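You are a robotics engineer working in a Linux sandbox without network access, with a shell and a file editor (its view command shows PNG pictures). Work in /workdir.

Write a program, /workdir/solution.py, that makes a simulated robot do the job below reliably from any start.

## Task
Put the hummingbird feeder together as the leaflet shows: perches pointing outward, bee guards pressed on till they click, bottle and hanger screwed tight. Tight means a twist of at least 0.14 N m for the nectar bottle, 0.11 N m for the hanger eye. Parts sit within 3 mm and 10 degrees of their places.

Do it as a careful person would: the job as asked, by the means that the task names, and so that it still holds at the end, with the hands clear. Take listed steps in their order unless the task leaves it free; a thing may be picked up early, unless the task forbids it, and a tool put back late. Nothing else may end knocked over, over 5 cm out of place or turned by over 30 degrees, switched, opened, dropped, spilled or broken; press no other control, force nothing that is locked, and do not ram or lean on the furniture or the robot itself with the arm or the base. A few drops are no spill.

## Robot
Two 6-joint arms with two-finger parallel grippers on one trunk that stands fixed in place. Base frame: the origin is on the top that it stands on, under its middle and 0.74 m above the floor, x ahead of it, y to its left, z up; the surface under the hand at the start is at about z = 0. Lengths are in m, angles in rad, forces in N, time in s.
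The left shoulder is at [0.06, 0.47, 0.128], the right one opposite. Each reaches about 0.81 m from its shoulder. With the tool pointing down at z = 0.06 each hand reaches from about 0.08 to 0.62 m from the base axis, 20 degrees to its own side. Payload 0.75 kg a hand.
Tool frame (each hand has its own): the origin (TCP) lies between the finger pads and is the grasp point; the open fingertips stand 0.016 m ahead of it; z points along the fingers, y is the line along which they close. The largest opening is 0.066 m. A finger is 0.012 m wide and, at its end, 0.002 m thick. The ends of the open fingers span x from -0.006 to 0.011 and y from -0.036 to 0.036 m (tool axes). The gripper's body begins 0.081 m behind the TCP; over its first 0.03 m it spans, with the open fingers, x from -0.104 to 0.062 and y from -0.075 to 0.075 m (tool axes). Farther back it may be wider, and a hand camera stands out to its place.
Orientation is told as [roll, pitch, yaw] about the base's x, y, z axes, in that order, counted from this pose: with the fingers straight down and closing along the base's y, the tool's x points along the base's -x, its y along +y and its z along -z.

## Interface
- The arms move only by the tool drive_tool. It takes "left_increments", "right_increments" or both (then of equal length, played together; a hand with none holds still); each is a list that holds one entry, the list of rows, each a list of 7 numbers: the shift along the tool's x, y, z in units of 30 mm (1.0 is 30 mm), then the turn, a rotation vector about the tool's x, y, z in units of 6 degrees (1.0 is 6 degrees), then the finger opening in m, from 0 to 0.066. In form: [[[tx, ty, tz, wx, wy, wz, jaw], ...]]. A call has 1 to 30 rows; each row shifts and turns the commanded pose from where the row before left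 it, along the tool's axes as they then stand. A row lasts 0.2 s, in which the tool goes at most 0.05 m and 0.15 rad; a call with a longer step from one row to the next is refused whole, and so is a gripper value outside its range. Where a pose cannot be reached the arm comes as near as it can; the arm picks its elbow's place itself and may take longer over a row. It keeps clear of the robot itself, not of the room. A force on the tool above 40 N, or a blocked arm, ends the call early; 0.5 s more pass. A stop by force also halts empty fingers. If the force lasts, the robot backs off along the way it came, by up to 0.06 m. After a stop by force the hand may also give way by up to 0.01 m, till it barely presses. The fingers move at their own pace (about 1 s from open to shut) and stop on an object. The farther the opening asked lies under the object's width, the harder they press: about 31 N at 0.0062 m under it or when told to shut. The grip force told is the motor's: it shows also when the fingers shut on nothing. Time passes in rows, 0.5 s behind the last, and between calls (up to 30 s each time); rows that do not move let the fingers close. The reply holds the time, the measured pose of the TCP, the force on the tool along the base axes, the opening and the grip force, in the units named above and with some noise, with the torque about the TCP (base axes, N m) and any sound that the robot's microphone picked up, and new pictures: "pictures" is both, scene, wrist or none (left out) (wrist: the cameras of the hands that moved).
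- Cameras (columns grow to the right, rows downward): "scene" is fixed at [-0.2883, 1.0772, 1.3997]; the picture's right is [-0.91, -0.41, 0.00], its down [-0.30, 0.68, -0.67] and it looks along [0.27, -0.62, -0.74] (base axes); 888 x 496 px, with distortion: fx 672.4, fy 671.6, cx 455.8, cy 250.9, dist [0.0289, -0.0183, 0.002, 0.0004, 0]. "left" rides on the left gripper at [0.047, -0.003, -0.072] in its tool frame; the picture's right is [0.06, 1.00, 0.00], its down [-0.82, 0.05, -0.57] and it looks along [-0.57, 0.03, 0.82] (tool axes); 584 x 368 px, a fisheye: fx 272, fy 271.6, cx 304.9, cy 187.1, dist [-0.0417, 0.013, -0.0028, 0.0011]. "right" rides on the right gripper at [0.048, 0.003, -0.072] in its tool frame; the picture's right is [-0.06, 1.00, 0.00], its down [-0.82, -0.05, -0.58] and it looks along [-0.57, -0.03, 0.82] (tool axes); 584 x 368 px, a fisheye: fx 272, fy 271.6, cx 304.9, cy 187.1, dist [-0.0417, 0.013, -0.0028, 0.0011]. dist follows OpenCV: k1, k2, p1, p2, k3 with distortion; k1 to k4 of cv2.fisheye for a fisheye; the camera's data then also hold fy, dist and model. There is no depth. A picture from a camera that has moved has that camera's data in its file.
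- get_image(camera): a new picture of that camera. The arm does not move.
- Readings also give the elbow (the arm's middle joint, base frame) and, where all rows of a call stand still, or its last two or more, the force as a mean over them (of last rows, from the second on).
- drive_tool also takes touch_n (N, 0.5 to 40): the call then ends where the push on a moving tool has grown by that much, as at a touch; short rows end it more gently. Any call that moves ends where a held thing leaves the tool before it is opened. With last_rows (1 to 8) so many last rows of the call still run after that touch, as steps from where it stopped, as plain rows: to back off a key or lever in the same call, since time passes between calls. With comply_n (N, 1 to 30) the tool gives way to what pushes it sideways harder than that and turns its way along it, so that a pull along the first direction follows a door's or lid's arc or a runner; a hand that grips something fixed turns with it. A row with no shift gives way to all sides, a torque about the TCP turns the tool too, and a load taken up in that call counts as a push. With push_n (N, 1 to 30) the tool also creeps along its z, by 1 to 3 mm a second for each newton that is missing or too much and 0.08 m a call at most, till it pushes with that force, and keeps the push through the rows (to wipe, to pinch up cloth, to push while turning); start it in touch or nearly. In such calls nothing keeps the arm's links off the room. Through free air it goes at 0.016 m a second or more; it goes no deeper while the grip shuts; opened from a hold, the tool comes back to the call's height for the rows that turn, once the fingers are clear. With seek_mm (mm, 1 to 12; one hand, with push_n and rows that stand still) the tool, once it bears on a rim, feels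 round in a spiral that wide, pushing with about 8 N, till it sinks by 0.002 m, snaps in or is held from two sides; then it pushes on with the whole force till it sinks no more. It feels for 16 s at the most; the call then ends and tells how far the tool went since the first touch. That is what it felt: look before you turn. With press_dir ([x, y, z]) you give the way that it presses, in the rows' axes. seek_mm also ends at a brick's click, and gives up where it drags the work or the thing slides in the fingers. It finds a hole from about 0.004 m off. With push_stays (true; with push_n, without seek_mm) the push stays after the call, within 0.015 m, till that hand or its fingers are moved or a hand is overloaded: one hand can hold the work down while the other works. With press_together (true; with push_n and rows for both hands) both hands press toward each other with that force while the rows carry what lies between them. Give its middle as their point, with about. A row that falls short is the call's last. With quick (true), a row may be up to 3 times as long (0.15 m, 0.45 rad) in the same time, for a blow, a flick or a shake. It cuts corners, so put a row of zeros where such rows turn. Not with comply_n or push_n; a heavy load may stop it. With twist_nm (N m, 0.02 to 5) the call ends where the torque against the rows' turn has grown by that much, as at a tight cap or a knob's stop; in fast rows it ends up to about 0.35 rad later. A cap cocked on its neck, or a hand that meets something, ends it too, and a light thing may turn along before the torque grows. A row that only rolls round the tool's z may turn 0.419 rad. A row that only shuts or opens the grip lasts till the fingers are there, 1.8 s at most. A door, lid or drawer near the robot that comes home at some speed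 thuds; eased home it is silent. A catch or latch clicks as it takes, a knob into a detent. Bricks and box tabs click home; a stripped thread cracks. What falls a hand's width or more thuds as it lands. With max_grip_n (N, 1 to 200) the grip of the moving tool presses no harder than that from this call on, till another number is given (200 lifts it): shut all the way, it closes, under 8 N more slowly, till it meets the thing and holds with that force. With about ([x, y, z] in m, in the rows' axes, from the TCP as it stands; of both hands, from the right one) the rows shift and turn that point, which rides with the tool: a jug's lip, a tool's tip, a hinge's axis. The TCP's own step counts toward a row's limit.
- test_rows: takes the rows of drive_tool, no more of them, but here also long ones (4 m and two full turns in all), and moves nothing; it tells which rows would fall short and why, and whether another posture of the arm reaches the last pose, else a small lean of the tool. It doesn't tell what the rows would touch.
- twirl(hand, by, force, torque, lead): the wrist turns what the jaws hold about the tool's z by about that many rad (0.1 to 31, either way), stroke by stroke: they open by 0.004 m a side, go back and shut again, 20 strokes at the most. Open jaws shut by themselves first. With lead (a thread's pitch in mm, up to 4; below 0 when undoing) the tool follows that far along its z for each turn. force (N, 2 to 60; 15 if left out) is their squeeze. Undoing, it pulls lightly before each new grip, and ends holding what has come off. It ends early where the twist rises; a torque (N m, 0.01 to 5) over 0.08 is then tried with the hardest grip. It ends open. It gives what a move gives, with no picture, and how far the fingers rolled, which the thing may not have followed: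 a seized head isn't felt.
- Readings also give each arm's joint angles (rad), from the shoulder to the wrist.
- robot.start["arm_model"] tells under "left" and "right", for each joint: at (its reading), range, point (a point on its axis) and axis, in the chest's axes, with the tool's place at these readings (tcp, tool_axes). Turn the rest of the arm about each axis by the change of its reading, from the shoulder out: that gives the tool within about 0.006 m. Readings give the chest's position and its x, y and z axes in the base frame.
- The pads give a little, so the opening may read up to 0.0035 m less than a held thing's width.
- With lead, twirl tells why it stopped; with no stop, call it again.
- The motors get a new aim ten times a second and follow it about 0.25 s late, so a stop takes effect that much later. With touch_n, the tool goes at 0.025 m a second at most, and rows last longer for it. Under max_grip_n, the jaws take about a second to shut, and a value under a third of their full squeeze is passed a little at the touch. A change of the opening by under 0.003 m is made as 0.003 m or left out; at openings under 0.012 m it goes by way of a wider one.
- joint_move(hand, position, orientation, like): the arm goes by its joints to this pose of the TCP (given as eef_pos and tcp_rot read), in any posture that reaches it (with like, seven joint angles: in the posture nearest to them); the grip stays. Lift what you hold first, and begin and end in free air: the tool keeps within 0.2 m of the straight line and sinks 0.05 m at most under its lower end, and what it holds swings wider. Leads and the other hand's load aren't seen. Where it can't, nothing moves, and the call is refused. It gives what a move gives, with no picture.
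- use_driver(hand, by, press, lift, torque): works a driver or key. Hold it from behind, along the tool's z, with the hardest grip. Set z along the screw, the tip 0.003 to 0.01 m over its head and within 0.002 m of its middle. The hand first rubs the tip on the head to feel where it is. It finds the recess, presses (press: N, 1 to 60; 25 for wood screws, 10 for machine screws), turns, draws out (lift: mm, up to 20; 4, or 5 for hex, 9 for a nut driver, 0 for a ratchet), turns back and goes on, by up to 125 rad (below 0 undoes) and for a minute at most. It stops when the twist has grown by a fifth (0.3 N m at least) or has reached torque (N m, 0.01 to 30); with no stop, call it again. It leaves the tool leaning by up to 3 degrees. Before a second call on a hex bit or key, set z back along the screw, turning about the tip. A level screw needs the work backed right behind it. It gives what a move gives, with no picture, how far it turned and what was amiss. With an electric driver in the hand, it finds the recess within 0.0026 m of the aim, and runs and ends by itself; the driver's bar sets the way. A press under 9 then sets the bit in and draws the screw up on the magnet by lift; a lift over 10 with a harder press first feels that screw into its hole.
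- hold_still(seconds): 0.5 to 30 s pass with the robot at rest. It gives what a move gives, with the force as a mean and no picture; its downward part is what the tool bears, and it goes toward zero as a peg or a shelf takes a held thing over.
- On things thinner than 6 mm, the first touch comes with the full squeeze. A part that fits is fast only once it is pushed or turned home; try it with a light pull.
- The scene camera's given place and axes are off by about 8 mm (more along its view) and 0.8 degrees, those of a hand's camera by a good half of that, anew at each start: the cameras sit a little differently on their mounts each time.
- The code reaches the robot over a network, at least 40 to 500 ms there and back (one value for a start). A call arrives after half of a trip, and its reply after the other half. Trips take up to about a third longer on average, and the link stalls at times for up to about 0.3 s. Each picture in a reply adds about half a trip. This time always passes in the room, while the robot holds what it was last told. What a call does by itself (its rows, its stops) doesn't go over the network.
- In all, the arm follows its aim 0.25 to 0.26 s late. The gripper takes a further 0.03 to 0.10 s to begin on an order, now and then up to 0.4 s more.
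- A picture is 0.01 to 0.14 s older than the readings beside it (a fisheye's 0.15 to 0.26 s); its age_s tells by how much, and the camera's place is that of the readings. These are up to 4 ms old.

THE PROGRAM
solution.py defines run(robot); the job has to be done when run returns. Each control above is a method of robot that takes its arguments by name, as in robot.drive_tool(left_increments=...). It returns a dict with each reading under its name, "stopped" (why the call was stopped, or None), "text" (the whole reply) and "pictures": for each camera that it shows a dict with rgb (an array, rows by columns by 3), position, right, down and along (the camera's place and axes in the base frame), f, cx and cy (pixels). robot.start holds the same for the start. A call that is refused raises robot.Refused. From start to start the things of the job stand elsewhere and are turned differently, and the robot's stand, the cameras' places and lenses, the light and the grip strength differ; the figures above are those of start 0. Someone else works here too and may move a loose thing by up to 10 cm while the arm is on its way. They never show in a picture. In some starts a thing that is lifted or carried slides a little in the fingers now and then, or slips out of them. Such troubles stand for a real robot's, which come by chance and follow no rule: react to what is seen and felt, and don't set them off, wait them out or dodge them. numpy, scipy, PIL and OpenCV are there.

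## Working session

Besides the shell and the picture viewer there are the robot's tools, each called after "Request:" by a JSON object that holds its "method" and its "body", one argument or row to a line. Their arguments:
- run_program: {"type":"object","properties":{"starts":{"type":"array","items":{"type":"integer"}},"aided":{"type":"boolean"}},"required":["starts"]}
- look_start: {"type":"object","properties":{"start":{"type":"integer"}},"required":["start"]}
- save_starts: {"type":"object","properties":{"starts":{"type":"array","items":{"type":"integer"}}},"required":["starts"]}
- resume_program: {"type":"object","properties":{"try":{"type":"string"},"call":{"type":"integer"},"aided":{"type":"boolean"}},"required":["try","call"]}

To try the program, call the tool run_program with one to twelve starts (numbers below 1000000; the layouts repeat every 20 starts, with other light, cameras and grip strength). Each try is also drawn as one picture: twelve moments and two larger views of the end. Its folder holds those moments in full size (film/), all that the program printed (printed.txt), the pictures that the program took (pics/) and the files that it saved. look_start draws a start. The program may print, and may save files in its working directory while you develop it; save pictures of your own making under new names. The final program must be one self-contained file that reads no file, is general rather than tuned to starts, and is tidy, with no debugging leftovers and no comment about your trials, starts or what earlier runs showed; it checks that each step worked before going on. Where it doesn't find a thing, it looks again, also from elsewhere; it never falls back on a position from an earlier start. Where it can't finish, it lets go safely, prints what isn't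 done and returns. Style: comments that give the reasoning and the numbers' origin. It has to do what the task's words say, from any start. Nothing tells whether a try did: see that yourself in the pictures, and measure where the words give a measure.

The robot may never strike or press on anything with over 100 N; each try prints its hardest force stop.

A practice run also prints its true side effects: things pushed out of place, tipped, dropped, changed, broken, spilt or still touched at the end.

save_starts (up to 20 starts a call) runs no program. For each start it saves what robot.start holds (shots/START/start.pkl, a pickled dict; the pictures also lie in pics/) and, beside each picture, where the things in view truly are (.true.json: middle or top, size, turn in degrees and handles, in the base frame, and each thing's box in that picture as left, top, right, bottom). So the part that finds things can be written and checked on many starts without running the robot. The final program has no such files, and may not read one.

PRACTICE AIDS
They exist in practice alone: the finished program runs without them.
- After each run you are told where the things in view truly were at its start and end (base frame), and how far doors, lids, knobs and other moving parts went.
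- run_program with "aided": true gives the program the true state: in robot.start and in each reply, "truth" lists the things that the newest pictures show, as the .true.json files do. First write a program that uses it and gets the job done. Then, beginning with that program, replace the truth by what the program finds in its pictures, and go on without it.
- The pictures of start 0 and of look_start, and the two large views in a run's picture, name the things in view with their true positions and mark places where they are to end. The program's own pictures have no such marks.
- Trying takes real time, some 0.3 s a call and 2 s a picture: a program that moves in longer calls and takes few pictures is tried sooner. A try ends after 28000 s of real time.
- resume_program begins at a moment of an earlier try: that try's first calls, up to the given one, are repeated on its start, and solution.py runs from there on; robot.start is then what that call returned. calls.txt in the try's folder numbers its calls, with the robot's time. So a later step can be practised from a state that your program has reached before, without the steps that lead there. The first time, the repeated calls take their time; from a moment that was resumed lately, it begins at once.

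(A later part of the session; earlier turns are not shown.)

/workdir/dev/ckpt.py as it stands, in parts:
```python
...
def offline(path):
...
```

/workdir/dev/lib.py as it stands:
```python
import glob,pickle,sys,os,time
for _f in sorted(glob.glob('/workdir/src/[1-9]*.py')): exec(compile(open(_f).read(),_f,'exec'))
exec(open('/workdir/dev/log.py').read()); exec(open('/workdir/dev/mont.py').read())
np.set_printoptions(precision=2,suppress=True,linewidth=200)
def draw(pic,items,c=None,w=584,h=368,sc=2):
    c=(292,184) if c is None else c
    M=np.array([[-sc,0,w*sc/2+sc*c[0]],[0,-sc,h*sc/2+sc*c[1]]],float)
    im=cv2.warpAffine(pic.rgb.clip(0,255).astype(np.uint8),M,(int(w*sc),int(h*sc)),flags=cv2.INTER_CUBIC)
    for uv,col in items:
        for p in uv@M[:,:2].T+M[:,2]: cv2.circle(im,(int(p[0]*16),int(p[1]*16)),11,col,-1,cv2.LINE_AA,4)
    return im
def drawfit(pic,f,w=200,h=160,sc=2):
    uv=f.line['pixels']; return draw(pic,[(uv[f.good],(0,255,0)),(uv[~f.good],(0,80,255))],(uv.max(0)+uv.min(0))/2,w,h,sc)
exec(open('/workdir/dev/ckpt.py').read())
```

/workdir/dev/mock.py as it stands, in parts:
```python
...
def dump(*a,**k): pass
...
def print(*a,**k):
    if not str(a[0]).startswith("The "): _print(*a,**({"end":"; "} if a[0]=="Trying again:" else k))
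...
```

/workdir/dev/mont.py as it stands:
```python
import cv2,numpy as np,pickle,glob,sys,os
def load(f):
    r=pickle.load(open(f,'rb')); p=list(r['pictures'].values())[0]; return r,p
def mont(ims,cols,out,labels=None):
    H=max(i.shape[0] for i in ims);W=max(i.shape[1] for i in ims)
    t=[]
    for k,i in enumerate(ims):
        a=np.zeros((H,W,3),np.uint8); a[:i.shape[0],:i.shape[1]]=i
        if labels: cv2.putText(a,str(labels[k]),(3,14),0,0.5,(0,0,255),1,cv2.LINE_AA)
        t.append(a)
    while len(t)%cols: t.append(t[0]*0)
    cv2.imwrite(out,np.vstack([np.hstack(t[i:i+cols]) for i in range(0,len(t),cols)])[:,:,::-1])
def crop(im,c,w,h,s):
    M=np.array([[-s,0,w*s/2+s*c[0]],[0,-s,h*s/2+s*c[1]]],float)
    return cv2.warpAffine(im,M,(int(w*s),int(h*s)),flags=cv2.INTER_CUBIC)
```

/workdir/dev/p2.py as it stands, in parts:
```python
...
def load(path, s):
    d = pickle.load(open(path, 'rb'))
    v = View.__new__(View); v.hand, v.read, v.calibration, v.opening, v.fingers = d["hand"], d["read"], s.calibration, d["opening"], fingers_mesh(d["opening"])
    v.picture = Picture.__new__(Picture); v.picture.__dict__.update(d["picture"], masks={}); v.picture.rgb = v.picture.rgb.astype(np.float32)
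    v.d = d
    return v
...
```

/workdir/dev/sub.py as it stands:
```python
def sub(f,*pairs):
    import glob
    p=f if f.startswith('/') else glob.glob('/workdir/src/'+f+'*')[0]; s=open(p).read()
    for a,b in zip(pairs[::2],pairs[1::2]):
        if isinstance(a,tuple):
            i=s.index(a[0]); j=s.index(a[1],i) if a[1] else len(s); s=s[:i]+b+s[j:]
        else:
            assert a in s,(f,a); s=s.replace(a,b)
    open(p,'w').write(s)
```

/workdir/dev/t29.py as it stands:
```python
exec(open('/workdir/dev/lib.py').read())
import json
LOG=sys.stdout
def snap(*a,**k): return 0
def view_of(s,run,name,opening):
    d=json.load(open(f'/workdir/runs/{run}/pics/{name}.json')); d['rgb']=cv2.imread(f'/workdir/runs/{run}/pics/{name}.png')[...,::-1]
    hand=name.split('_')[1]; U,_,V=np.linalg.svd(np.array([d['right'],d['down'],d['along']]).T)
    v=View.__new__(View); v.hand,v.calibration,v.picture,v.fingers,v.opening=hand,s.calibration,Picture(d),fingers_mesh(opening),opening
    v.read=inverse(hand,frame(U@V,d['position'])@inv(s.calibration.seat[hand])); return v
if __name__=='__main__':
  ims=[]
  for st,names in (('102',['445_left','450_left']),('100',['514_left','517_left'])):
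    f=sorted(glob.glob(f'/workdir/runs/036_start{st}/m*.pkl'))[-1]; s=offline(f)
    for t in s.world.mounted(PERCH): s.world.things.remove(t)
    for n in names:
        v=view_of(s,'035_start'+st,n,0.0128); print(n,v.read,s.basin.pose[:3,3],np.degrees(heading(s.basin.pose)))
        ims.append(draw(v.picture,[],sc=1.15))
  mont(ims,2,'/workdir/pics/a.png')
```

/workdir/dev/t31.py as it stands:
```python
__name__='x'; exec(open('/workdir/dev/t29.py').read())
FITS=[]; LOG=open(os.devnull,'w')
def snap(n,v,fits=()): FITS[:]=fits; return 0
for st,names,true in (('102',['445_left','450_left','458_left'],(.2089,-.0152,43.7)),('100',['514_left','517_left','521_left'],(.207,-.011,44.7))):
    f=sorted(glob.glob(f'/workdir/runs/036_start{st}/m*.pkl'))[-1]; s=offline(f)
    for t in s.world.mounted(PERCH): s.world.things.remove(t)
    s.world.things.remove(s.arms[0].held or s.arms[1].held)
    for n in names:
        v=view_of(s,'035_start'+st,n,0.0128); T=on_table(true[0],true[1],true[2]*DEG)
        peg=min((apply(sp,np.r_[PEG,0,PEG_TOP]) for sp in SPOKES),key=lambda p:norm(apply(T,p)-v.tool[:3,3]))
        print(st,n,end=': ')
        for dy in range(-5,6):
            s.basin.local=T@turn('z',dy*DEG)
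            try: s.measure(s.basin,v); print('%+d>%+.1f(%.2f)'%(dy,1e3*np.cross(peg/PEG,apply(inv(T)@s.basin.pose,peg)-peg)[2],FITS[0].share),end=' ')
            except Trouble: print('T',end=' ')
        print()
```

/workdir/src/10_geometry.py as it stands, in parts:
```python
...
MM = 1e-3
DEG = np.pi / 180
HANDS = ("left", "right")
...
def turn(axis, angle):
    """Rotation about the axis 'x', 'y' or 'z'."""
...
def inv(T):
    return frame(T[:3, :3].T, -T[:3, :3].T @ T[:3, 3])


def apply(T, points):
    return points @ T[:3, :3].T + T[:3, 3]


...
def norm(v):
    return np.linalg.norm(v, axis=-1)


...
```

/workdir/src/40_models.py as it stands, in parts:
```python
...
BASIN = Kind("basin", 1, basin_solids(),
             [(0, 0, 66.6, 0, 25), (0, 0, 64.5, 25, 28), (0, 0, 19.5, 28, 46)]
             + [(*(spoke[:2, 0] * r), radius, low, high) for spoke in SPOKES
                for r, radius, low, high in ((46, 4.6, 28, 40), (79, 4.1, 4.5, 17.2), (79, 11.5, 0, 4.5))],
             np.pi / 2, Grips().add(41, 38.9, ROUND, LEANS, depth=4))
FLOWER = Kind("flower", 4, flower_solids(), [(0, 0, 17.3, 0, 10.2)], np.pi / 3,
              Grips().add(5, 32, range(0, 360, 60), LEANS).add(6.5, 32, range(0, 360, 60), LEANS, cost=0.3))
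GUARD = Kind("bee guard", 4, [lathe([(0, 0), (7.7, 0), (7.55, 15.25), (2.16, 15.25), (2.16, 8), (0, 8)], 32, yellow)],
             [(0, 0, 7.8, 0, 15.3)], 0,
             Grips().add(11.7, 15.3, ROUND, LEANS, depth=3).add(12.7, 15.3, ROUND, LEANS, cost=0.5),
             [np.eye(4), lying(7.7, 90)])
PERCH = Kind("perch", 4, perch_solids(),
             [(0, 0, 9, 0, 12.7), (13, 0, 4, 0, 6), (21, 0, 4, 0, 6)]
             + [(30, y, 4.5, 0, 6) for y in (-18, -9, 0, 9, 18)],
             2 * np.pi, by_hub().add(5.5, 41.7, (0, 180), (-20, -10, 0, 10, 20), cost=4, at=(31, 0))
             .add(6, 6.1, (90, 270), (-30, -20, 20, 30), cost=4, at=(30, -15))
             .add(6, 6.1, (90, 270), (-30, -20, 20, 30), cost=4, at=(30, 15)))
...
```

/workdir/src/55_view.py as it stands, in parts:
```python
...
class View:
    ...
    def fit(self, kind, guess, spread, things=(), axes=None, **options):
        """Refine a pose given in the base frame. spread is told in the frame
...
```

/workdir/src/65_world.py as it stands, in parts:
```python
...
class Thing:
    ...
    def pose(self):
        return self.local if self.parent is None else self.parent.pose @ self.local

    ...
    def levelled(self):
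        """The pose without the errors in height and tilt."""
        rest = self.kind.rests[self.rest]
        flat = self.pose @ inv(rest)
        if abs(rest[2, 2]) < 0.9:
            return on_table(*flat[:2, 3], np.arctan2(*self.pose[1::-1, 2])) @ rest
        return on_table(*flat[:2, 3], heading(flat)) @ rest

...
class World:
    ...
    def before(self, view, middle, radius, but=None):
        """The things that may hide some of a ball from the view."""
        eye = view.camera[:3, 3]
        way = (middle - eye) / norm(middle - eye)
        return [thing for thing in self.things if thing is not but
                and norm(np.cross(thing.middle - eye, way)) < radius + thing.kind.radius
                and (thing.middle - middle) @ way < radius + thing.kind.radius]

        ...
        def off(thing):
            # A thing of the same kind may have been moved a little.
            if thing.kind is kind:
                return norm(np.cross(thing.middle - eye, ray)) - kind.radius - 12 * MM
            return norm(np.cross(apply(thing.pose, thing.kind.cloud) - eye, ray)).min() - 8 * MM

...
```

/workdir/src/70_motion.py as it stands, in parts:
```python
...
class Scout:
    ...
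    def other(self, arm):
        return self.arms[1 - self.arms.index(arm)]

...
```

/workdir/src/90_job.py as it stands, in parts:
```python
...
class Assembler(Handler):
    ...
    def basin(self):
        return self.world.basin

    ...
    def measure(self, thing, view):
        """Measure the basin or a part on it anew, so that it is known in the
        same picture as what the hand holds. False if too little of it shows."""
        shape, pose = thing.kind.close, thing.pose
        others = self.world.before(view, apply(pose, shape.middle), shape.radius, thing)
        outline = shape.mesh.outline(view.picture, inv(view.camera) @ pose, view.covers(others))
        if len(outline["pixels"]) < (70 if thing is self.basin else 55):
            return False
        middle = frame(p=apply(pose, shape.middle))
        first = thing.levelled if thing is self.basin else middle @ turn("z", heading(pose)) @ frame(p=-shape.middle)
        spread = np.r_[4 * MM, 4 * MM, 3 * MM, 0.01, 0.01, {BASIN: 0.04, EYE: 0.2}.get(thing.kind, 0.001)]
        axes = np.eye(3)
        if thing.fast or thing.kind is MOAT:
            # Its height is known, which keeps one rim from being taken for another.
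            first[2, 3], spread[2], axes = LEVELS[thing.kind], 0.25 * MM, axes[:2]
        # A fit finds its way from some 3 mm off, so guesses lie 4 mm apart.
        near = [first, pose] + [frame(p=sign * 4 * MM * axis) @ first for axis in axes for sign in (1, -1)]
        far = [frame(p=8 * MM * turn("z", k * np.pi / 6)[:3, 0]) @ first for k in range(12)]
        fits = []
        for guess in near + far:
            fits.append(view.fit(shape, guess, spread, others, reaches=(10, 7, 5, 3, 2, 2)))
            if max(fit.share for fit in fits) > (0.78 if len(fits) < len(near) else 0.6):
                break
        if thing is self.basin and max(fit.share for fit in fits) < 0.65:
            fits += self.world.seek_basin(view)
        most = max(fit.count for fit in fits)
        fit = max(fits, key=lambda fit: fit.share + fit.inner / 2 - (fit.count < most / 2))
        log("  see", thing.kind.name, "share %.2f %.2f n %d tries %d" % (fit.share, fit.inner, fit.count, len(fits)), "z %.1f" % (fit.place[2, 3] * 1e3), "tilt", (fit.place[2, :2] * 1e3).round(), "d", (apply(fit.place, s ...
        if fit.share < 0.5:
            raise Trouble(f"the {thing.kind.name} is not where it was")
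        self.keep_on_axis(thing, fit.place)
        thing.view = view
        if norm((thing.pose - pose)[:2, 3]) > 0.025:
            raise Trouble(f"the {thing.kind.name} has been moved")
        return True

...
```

```bash
cd /workdir && cat > dev/t32.py <<'EOF'
exec(open('/workdir/dev/lib.py').read())
LOG=open(os.devnull,'w')
FITS=[]
def snap(n,v,fits=()): FITS[:]=fits; return 0
rows=[]
for run in sys.argv[2:]:
  for f in sorted(glob.glob(f'/workdir/runs/{run}/m*.pkl')):
    s=offline(f)
    if not hasattr(s,'view') or s.basin is None: continue
    v=s.view; arm=s.arms[HANDS.index(v.hand)]
    if not arm.held or arm.held.kind not in (FLOWER,GUARD,PERCH): continue
    if norm((arm.held.pose-s.basin.pose)[:2,3])>0.09: continue
    old=s.basin.local.copy()
    try:
        if not s.measure(s.basin,v): continue
    except Trouble as t: continue
    f0=FITS[0]; T=f0.place; p=apply(inv(T),arm.held.pose[:3,3]); shape=BASIN.close
    others=s.world.before(v,apply(old,shape.middle),shape.radius,s.basin)
    spread=np.r_[4*MM,4*MM,3*MM,.01,.01,.04]
    out=[]
    for dy in (-4.5,4.5):
        g=v.fit(shape,s.basin.levelled@turn('z',dy*DEG),spread,others,reaches=(10,7,5,3,2,2))
        out.append((1e3*norm((apply(g.place,p)-apply(T,p))[:2]),g.share,g.inner,g.count))
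    rows.append((f,arm.held.kind.name,f0.share,f0.inner,f0.count,out))
pickle.dump(rows,open(sys.argv[1],'wb'))
EOF
(time python3 dev/t32.py /tmp/a.pkl 036_start100 036_start102 034_start51 034_start54 034_start60 034_start61 034_start63 034_start64 &  python3 dev/t32.py /tmp/b.pkl 036_start103 036_start107 034_start65 034_start66 034_start68 034_start69 034_start72 034_start77; wait) 2>&1 | tail -5
python3 - <<'EOF'
import pickle,numpy as np
R=pickle.load(open('/tmp/a.pkl','rb'))+pickle.load(open('/tmp/b.pkl','rb'))
print(len(R))
for kind in sorted({r[1] for r in R}):
    rr=[r for r in R if r[1]==kind]
    d=[(o[1]+o[2]/2-r[2]-r[3]/2,o,r) for r in rr for o in r[5] if o[0]>1.5]
    print(kind,len(rr),len(d),np.percentile([x[0] for x in d],[5,25,50,75,95]).round(2) if d else '')
    for x in sorted(d,key=lambda x:-x[0])[:10]: print('  %.2f'%x[0],np.round(x[1],2),x[2][0][14:],np.round(x[2][2:5],2))
EOF
```

```text
real	0m27.598s
user	0m27.352s
sys	0m0.088s
137
bee guard 50 65 [-0.42 -0.37 -0.3  -0.19 -0.03]
  0.01 [  3.18   0.92   0.83 127.  ] 036_start103/m072.pkl [  0.9    0.84 130.  ]
  -0.02 [ 3.05  0.98  0.83 87.  ] 036_start100/m076.pkl [ 0.99  0.84 91.  ]
  -0.02 [ 3.3   0.99  0.83 79.  ] 036_start100/m077.pkl [ 1.    0.84 81.  ]
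  -0.02 [  3.19   0.94   0.76 131.  ] 036_start103/m073.pkl [  0.96   0.76 137.  ]
  -0.05 [  2.39   0.88   0.79 126.  ] 036_start103/m072.pkl [  0.9    0.84 130.  ]
  -0.06 [  3.21   0.91   0.74 130.  ] 036_start103/m073.pkl [  0.96   0.76 137.  ]
  -0.08 [  3.85   0.89   0.67 110.  ] 036_start103/m057.pkl [  0.93   0.73 133.  ]
  -0.09 [  4.8    0.87   0.64 109.  ] 036_start103/m058.pkl [  0.92   0.72 122.  ]
  -0.10 [  2.83   0.89   0.74 124.  ] 036_start102/m063.pkl [  0.97   0.79 140.  ]
  -0.14 [  2.81   0.82   0.75 119.  ] 036_start102/m061.pkl [  0.93   0.81 131.  ]
flower 46 78 [-0.46 -0.4  -0.31 -0.16 -0.04]
  -0.02 [  3.18   0.95   0.78 100.  ] 036_start102/m038.pkl [ 0.94  0.84 99.  ]
  -0.02 [  2.38   0.96   0.79 103.  ] 036_start102/m037.pkl [  0.96   0.84 101.  ]
  -0.03 [ 2.51  0.94  0.75 88.  ] 036_start107/m032.pkl [ 0.95  0.78 89.  ]
  -0.03 [ 3.68  0.93  0.77 99.  ] 036_start102/m039.pkl [ 0.93  0.84 99.  ]
  -0.04 [ 3.61  0.93  0.75 92.  ] 036_start107/m031.pkl [ 0.93  0.83 90.  ]
  -0.04 [ 3.75  0.94  0.73 89.  ] 036_start107/m032.pkl [ 0.95  0.78 89.  ]
  -0.04 [  2.16   0.95   0.78 101.  ] 036_start102/m037.pkl [  0.96   0.84 101.  ]
  -0.04 [ 2.41  0.92  0.77 90.  ] 036_start107/m031.pkl [ 0.93  0.83 90.  ]
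  -0.04 [ 3.31  0.97  0.77 93.  ] 036_start107/m030.pkl [ 0.98  0.83 94.  ]
  -0.05 [  2.11   0.93   0.76 100.  ] 036_start102/m038.pkl [ 0.94  0.84 99.  ]
perch 41 60 [-0.49 -0.39 -0.16 -0.1  -0.04]
  0.03 [  3.97   0.95   0.97 136.  ] 036_start107/m114.pkl [  0.97   0.88 141.  ]
  -0.02 [  4.42   0.91   0.97 137.  ] 036_start107/m114.pkl [  0.97   0.88 141.  ]
  -0.04 [  5.25   0.78   0.55 129.  ] 036_start100/m098.pkl [  0.83   0.53 138.  ]
  -0.05 [  5.3    0.84   0.8  129.  ] 036_start100/m091.pkl [  0.87   0.84 133.  ]
  -0.07 [  3.33   0.74   0.6  122.  ] 036_start100/m099.pkl [  0.82   0.59 130.  ]
  -0.07 [  4.91   0.84   0.67 139.  ] 036_start102/m084.pkl [  0.9   0.7 150. ]
  -0.07 [  4.07   0.74   0.56 124.  ] 036_start100/m098.pkl [  0.83   0.53 138.  ]
  -0.08 [  4.03   0.94   0.87 137.  ] 036_start103/m104.pkl [  1.     0.91 143.  ]
  -0.09 [  4.39   0.82   0.73 133.  ] 036_start103/m097.pkl [  0.88   0.78 134.  ]
  -0.09 [  3.86   0.92   0.91 137.  ] 036_start103/m105.pkl [  0.99   0.94 142.  ]
```

```bash
cd /workdir && python3 - <<'EOF'
exec(open('/workdir/dev/sub.py').read())
sub('90','''        same picture as what the hand holds. False if too little of it shows."""
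        shape, pose = thing.kind.close, thing.pose
''','''        same picture as what the hand holds. False if too little of it shows."""
        def refine(guess):
            return view.fit(shape, guess, spread, others, reaches=(10, 7, 5, 3, 2, 2))

        def merit(fit):
            return fit.share + fit.inner / 2 - (fit.count < max(other.count for other in fits) / 2)

        shape, pose = thing.kind.close, thing.pose
''','''            fits.append(view.fit(shape, guess, spread, others, reaches=(10, 7, 5, 3, 2, 2)))
''','''            fits.append(refine(guess))
''','''        most = max(fit.count for fit in fits)
        fit = max(fits, key=lambda fit: fit.share + fit.inner / 2 - (fit.count < most / 2))
''','''        fit = max(fits, key=merit)
        if thing is self.basin:
            # The round rim fits at any turn, so the fit can settle with the pegs a tab's
            # half width off. Merits within 0.04 of each other are a matter of grain.
            turned = max((refine(fit.place @ turn("z", yaw * DEG)) for yaw in (-4.5, 4.5)), key=merit)
            fit = turned if merit(turned) > merit(fit) + 0.04 else fit
''')
EOF
grep -n "TAB_TOP\|PEG" src/40_models.py | head; python3 dev/t31.py
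```

```text
11:PEG, TAB_TOP, PEG_TOP = 79 * MM, 4.5 * MM, 17.2 * MM
24:            lathe([(3.9, 4.51), (2.9, 4.51), (2.9, 15.1), (1.9, 17.2), (0, 17.2)], 4, red, spoke @ shift(PEG)),
102 445_left: -5>+0.1(0.82) -4>+0.1(0.83) -3>+0.1(0.84) -2>+0.1(0.85) -1>+0.1(0.84) +0>+0.1(0.85) +1>+0.1(0.87) +2>+0.1(0.86) +3>+0.1(0.86) +4>+0.2(0.86) +5>+0.1(0.84) 
102 450_left: -5>-0.1(0.82) -4>-0.1(0.82) -3>+0.0(0.86) -2>+0.0(0.86) -1>+0.0(0.88) +0>+0.0(0.91) +1>+0.1(0.89) +2>+0.1(0.87) +3>+5.0(0.84) +4>+5.0(0.85) +5>-0.0(0.86) 
102 458_left: -5>+0.0(0.81) -4>+0.0(0.83) -3>-0.0(0.84) -2>+0.0(0.84) -1>+0.0(0.84) +0>+0.0(0.85) +1>+0.1(0.83) +2>+0.1(0.85) +3>+0.1(0.84) +4>-0.0(0.85) +5>+0.0(0.85) 
100 514_left: -5>+0.1(0.88) -4>+0.1(0.89) -3>+0.0(0.89) -2>+0.0(0.90) -1>+0.0(0.91) +0>+0.0(0.92) +1>+0.0(0.92) +2>+0.0(0.93) +3>+0.0(0.93) +4>+0.1(0.94) +5>+0.1(0.94) 
100 517_left: -5>+0.3(0.75) -4>-0.2(0.77) -3>-0.2(0.79) -2>-0.2(0.79) -1>-0.2(0.78) +0>+0.1(0.76) +1>-0.2(0.78) +2>+0.2(0.74) +3>+0.3(0.75) +4>-0.3(0.78) +5>-0.3(0.78) 
100 521_left: -5>+0.1(0.78) -4>+0.0(0.81) -3>+0.0(0.83) -2>+0.0(0.82) -1>+0.0(0.85) +0>+0.0(0.83) +1>+0.1(0.83) +2>+0.1(0.84) +3>+0.0(0.84) +4>+0.0(0.84) +5>+0.0(0.84) 
```

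```bash
cd /workdir && python3 - <<'EOF'
exec(open('/workdir/dev/sub.py').read())
sub('90','''            # The round rim fits at any turn, so the fit can settle with the pegs a tab's
            # half width off. Merits within 0.04 of each other are a matter of grain.
''','''            # The round rim fits at any turn, so a fit can settle a peg's width off, which
            # is 4.5 degrees. Merits within 0.04 of each other are a matter of grain.
''')
EOF
cat dev/mm.sh dev/final.sh; (time timeout 560 dev/mm.sh 0 19) 2>&1 | tail -30 | cut -c1-200
```

```text
#!/bin/bash
# mm.sh from to : mock on two cores
cd /workdir; export OMP_NUM_THREADS=1 OPENBLAS_NUM_THREADS=1
timeout 570 python3 dev/mock.py $(seq $1 2 $2) > /tmp/m1 2>&1 &
timeout 570 python3 dev/mock.py $(seq $(($1+1)) 2 $2) > /tmp/m2 2>&1; wait
cat /tmp/m1 /tmp/m2 | sort -n > /tmp/m; echo "clean: $(grep -c '^[0-9]*: ok' /tmp/m) of $(wc -l < /tmp/m)"; grep -v '^[0-9]*: ok' /tmp/m | sed "s/['()]//g" | cut -c1-200
#!/bin/bash
# builds the final solution.py: no dev lines
cd /workdir; cat src/[0-9]*.py | grep -v '#D$' > solution.py; python3 -m py_compile solution.py && wc -l solution.py && python3 dev/check.py
clean: 20 of 20

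real	1m35.729s
user	2m48.919s
sys	0m7.171s
```

```bash
cd /workdir && python3 - <<'EOF'
exec(open('/workdir/dev/sub.py').read())
sub('90','''a peg's width off, which
            # is 4.5 degrees.''','''a peg's width off,
            # some 4.5 degrees.''')
EOF
dev/final.sh && cp solution.py dev/sol_037.py && diff solution.py dev/sol_035.py
```

```text
2369 solution.py
unused local side joint_axes
unused local points __init__
unused local ring flower_solids
unused local to_camera covers
unused local reach locate
unused local way before
unused local spot calibrate
unused local attempt calibrate
unused local covered check_seats
unused local taken vacant
unused globals ['run']
unknown attrs ['BORDER_REPLICATE', 'CC_STAT_WIDTH', 'GaussianBlur', 'INTER_CUBIC', 'MORPH_OPEN', 'Refused', 'arm', 'as_euler', 'as_matrix', 'as_rotvec', 'aside', 'at', 'choice', 'connectedComponentsWithStats', 'default_rng', 'dilate', 'fillConvexPoly', 'findall', 'from_euler', 'from_matrix', 'from_rotvec', 'grip', 'islice', 'lift', 'morphologyEx', 'namedtuple', 'pitch', 'poses', 'product', 'remap', 'suppress', 'svd', 'test_rows', 'tight']
unused methods []
1996,2001d1995
<         def refine(guess):
<             return view.fit(shape, guess, spread, others, reaches=(10, 7, 5, 3, 2, 2))
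< 
<         def merit(fit):
<             return fit.share + fit.inner / 2 - (fit.count < max(other.count for other in fits) / 2)
< 
2019c2013
<             fits.append(refine(guess))
---
>             fits.append(view.fit(shape, guess, spread, others, reaches=(10, 7, 5, 3, 2, 2)))
2024,2029c2018,2019
<         fit = max(fits, key=merit)
<         if thing is self.basin:
<             # The round rim fits at any turn, so a fit can settle a peg's width off,
<             # some 4.5 degrees. Merits within 0.04 of each other are a matter of grain.
<             turned = max((refine(fit.place @ turn("z", yaw * DEG)) for yaw in (-4.5, 4.5)), key=merit)
<             fit = turned if merit(turned) > merit(fit) + 0.04 else fit
---
>         most = max(fit.count for fit in fits)
>         fit = max(fits, key=lambda fit: fit.share + fit.inner / 2 - (fit.count < most / 2))
```

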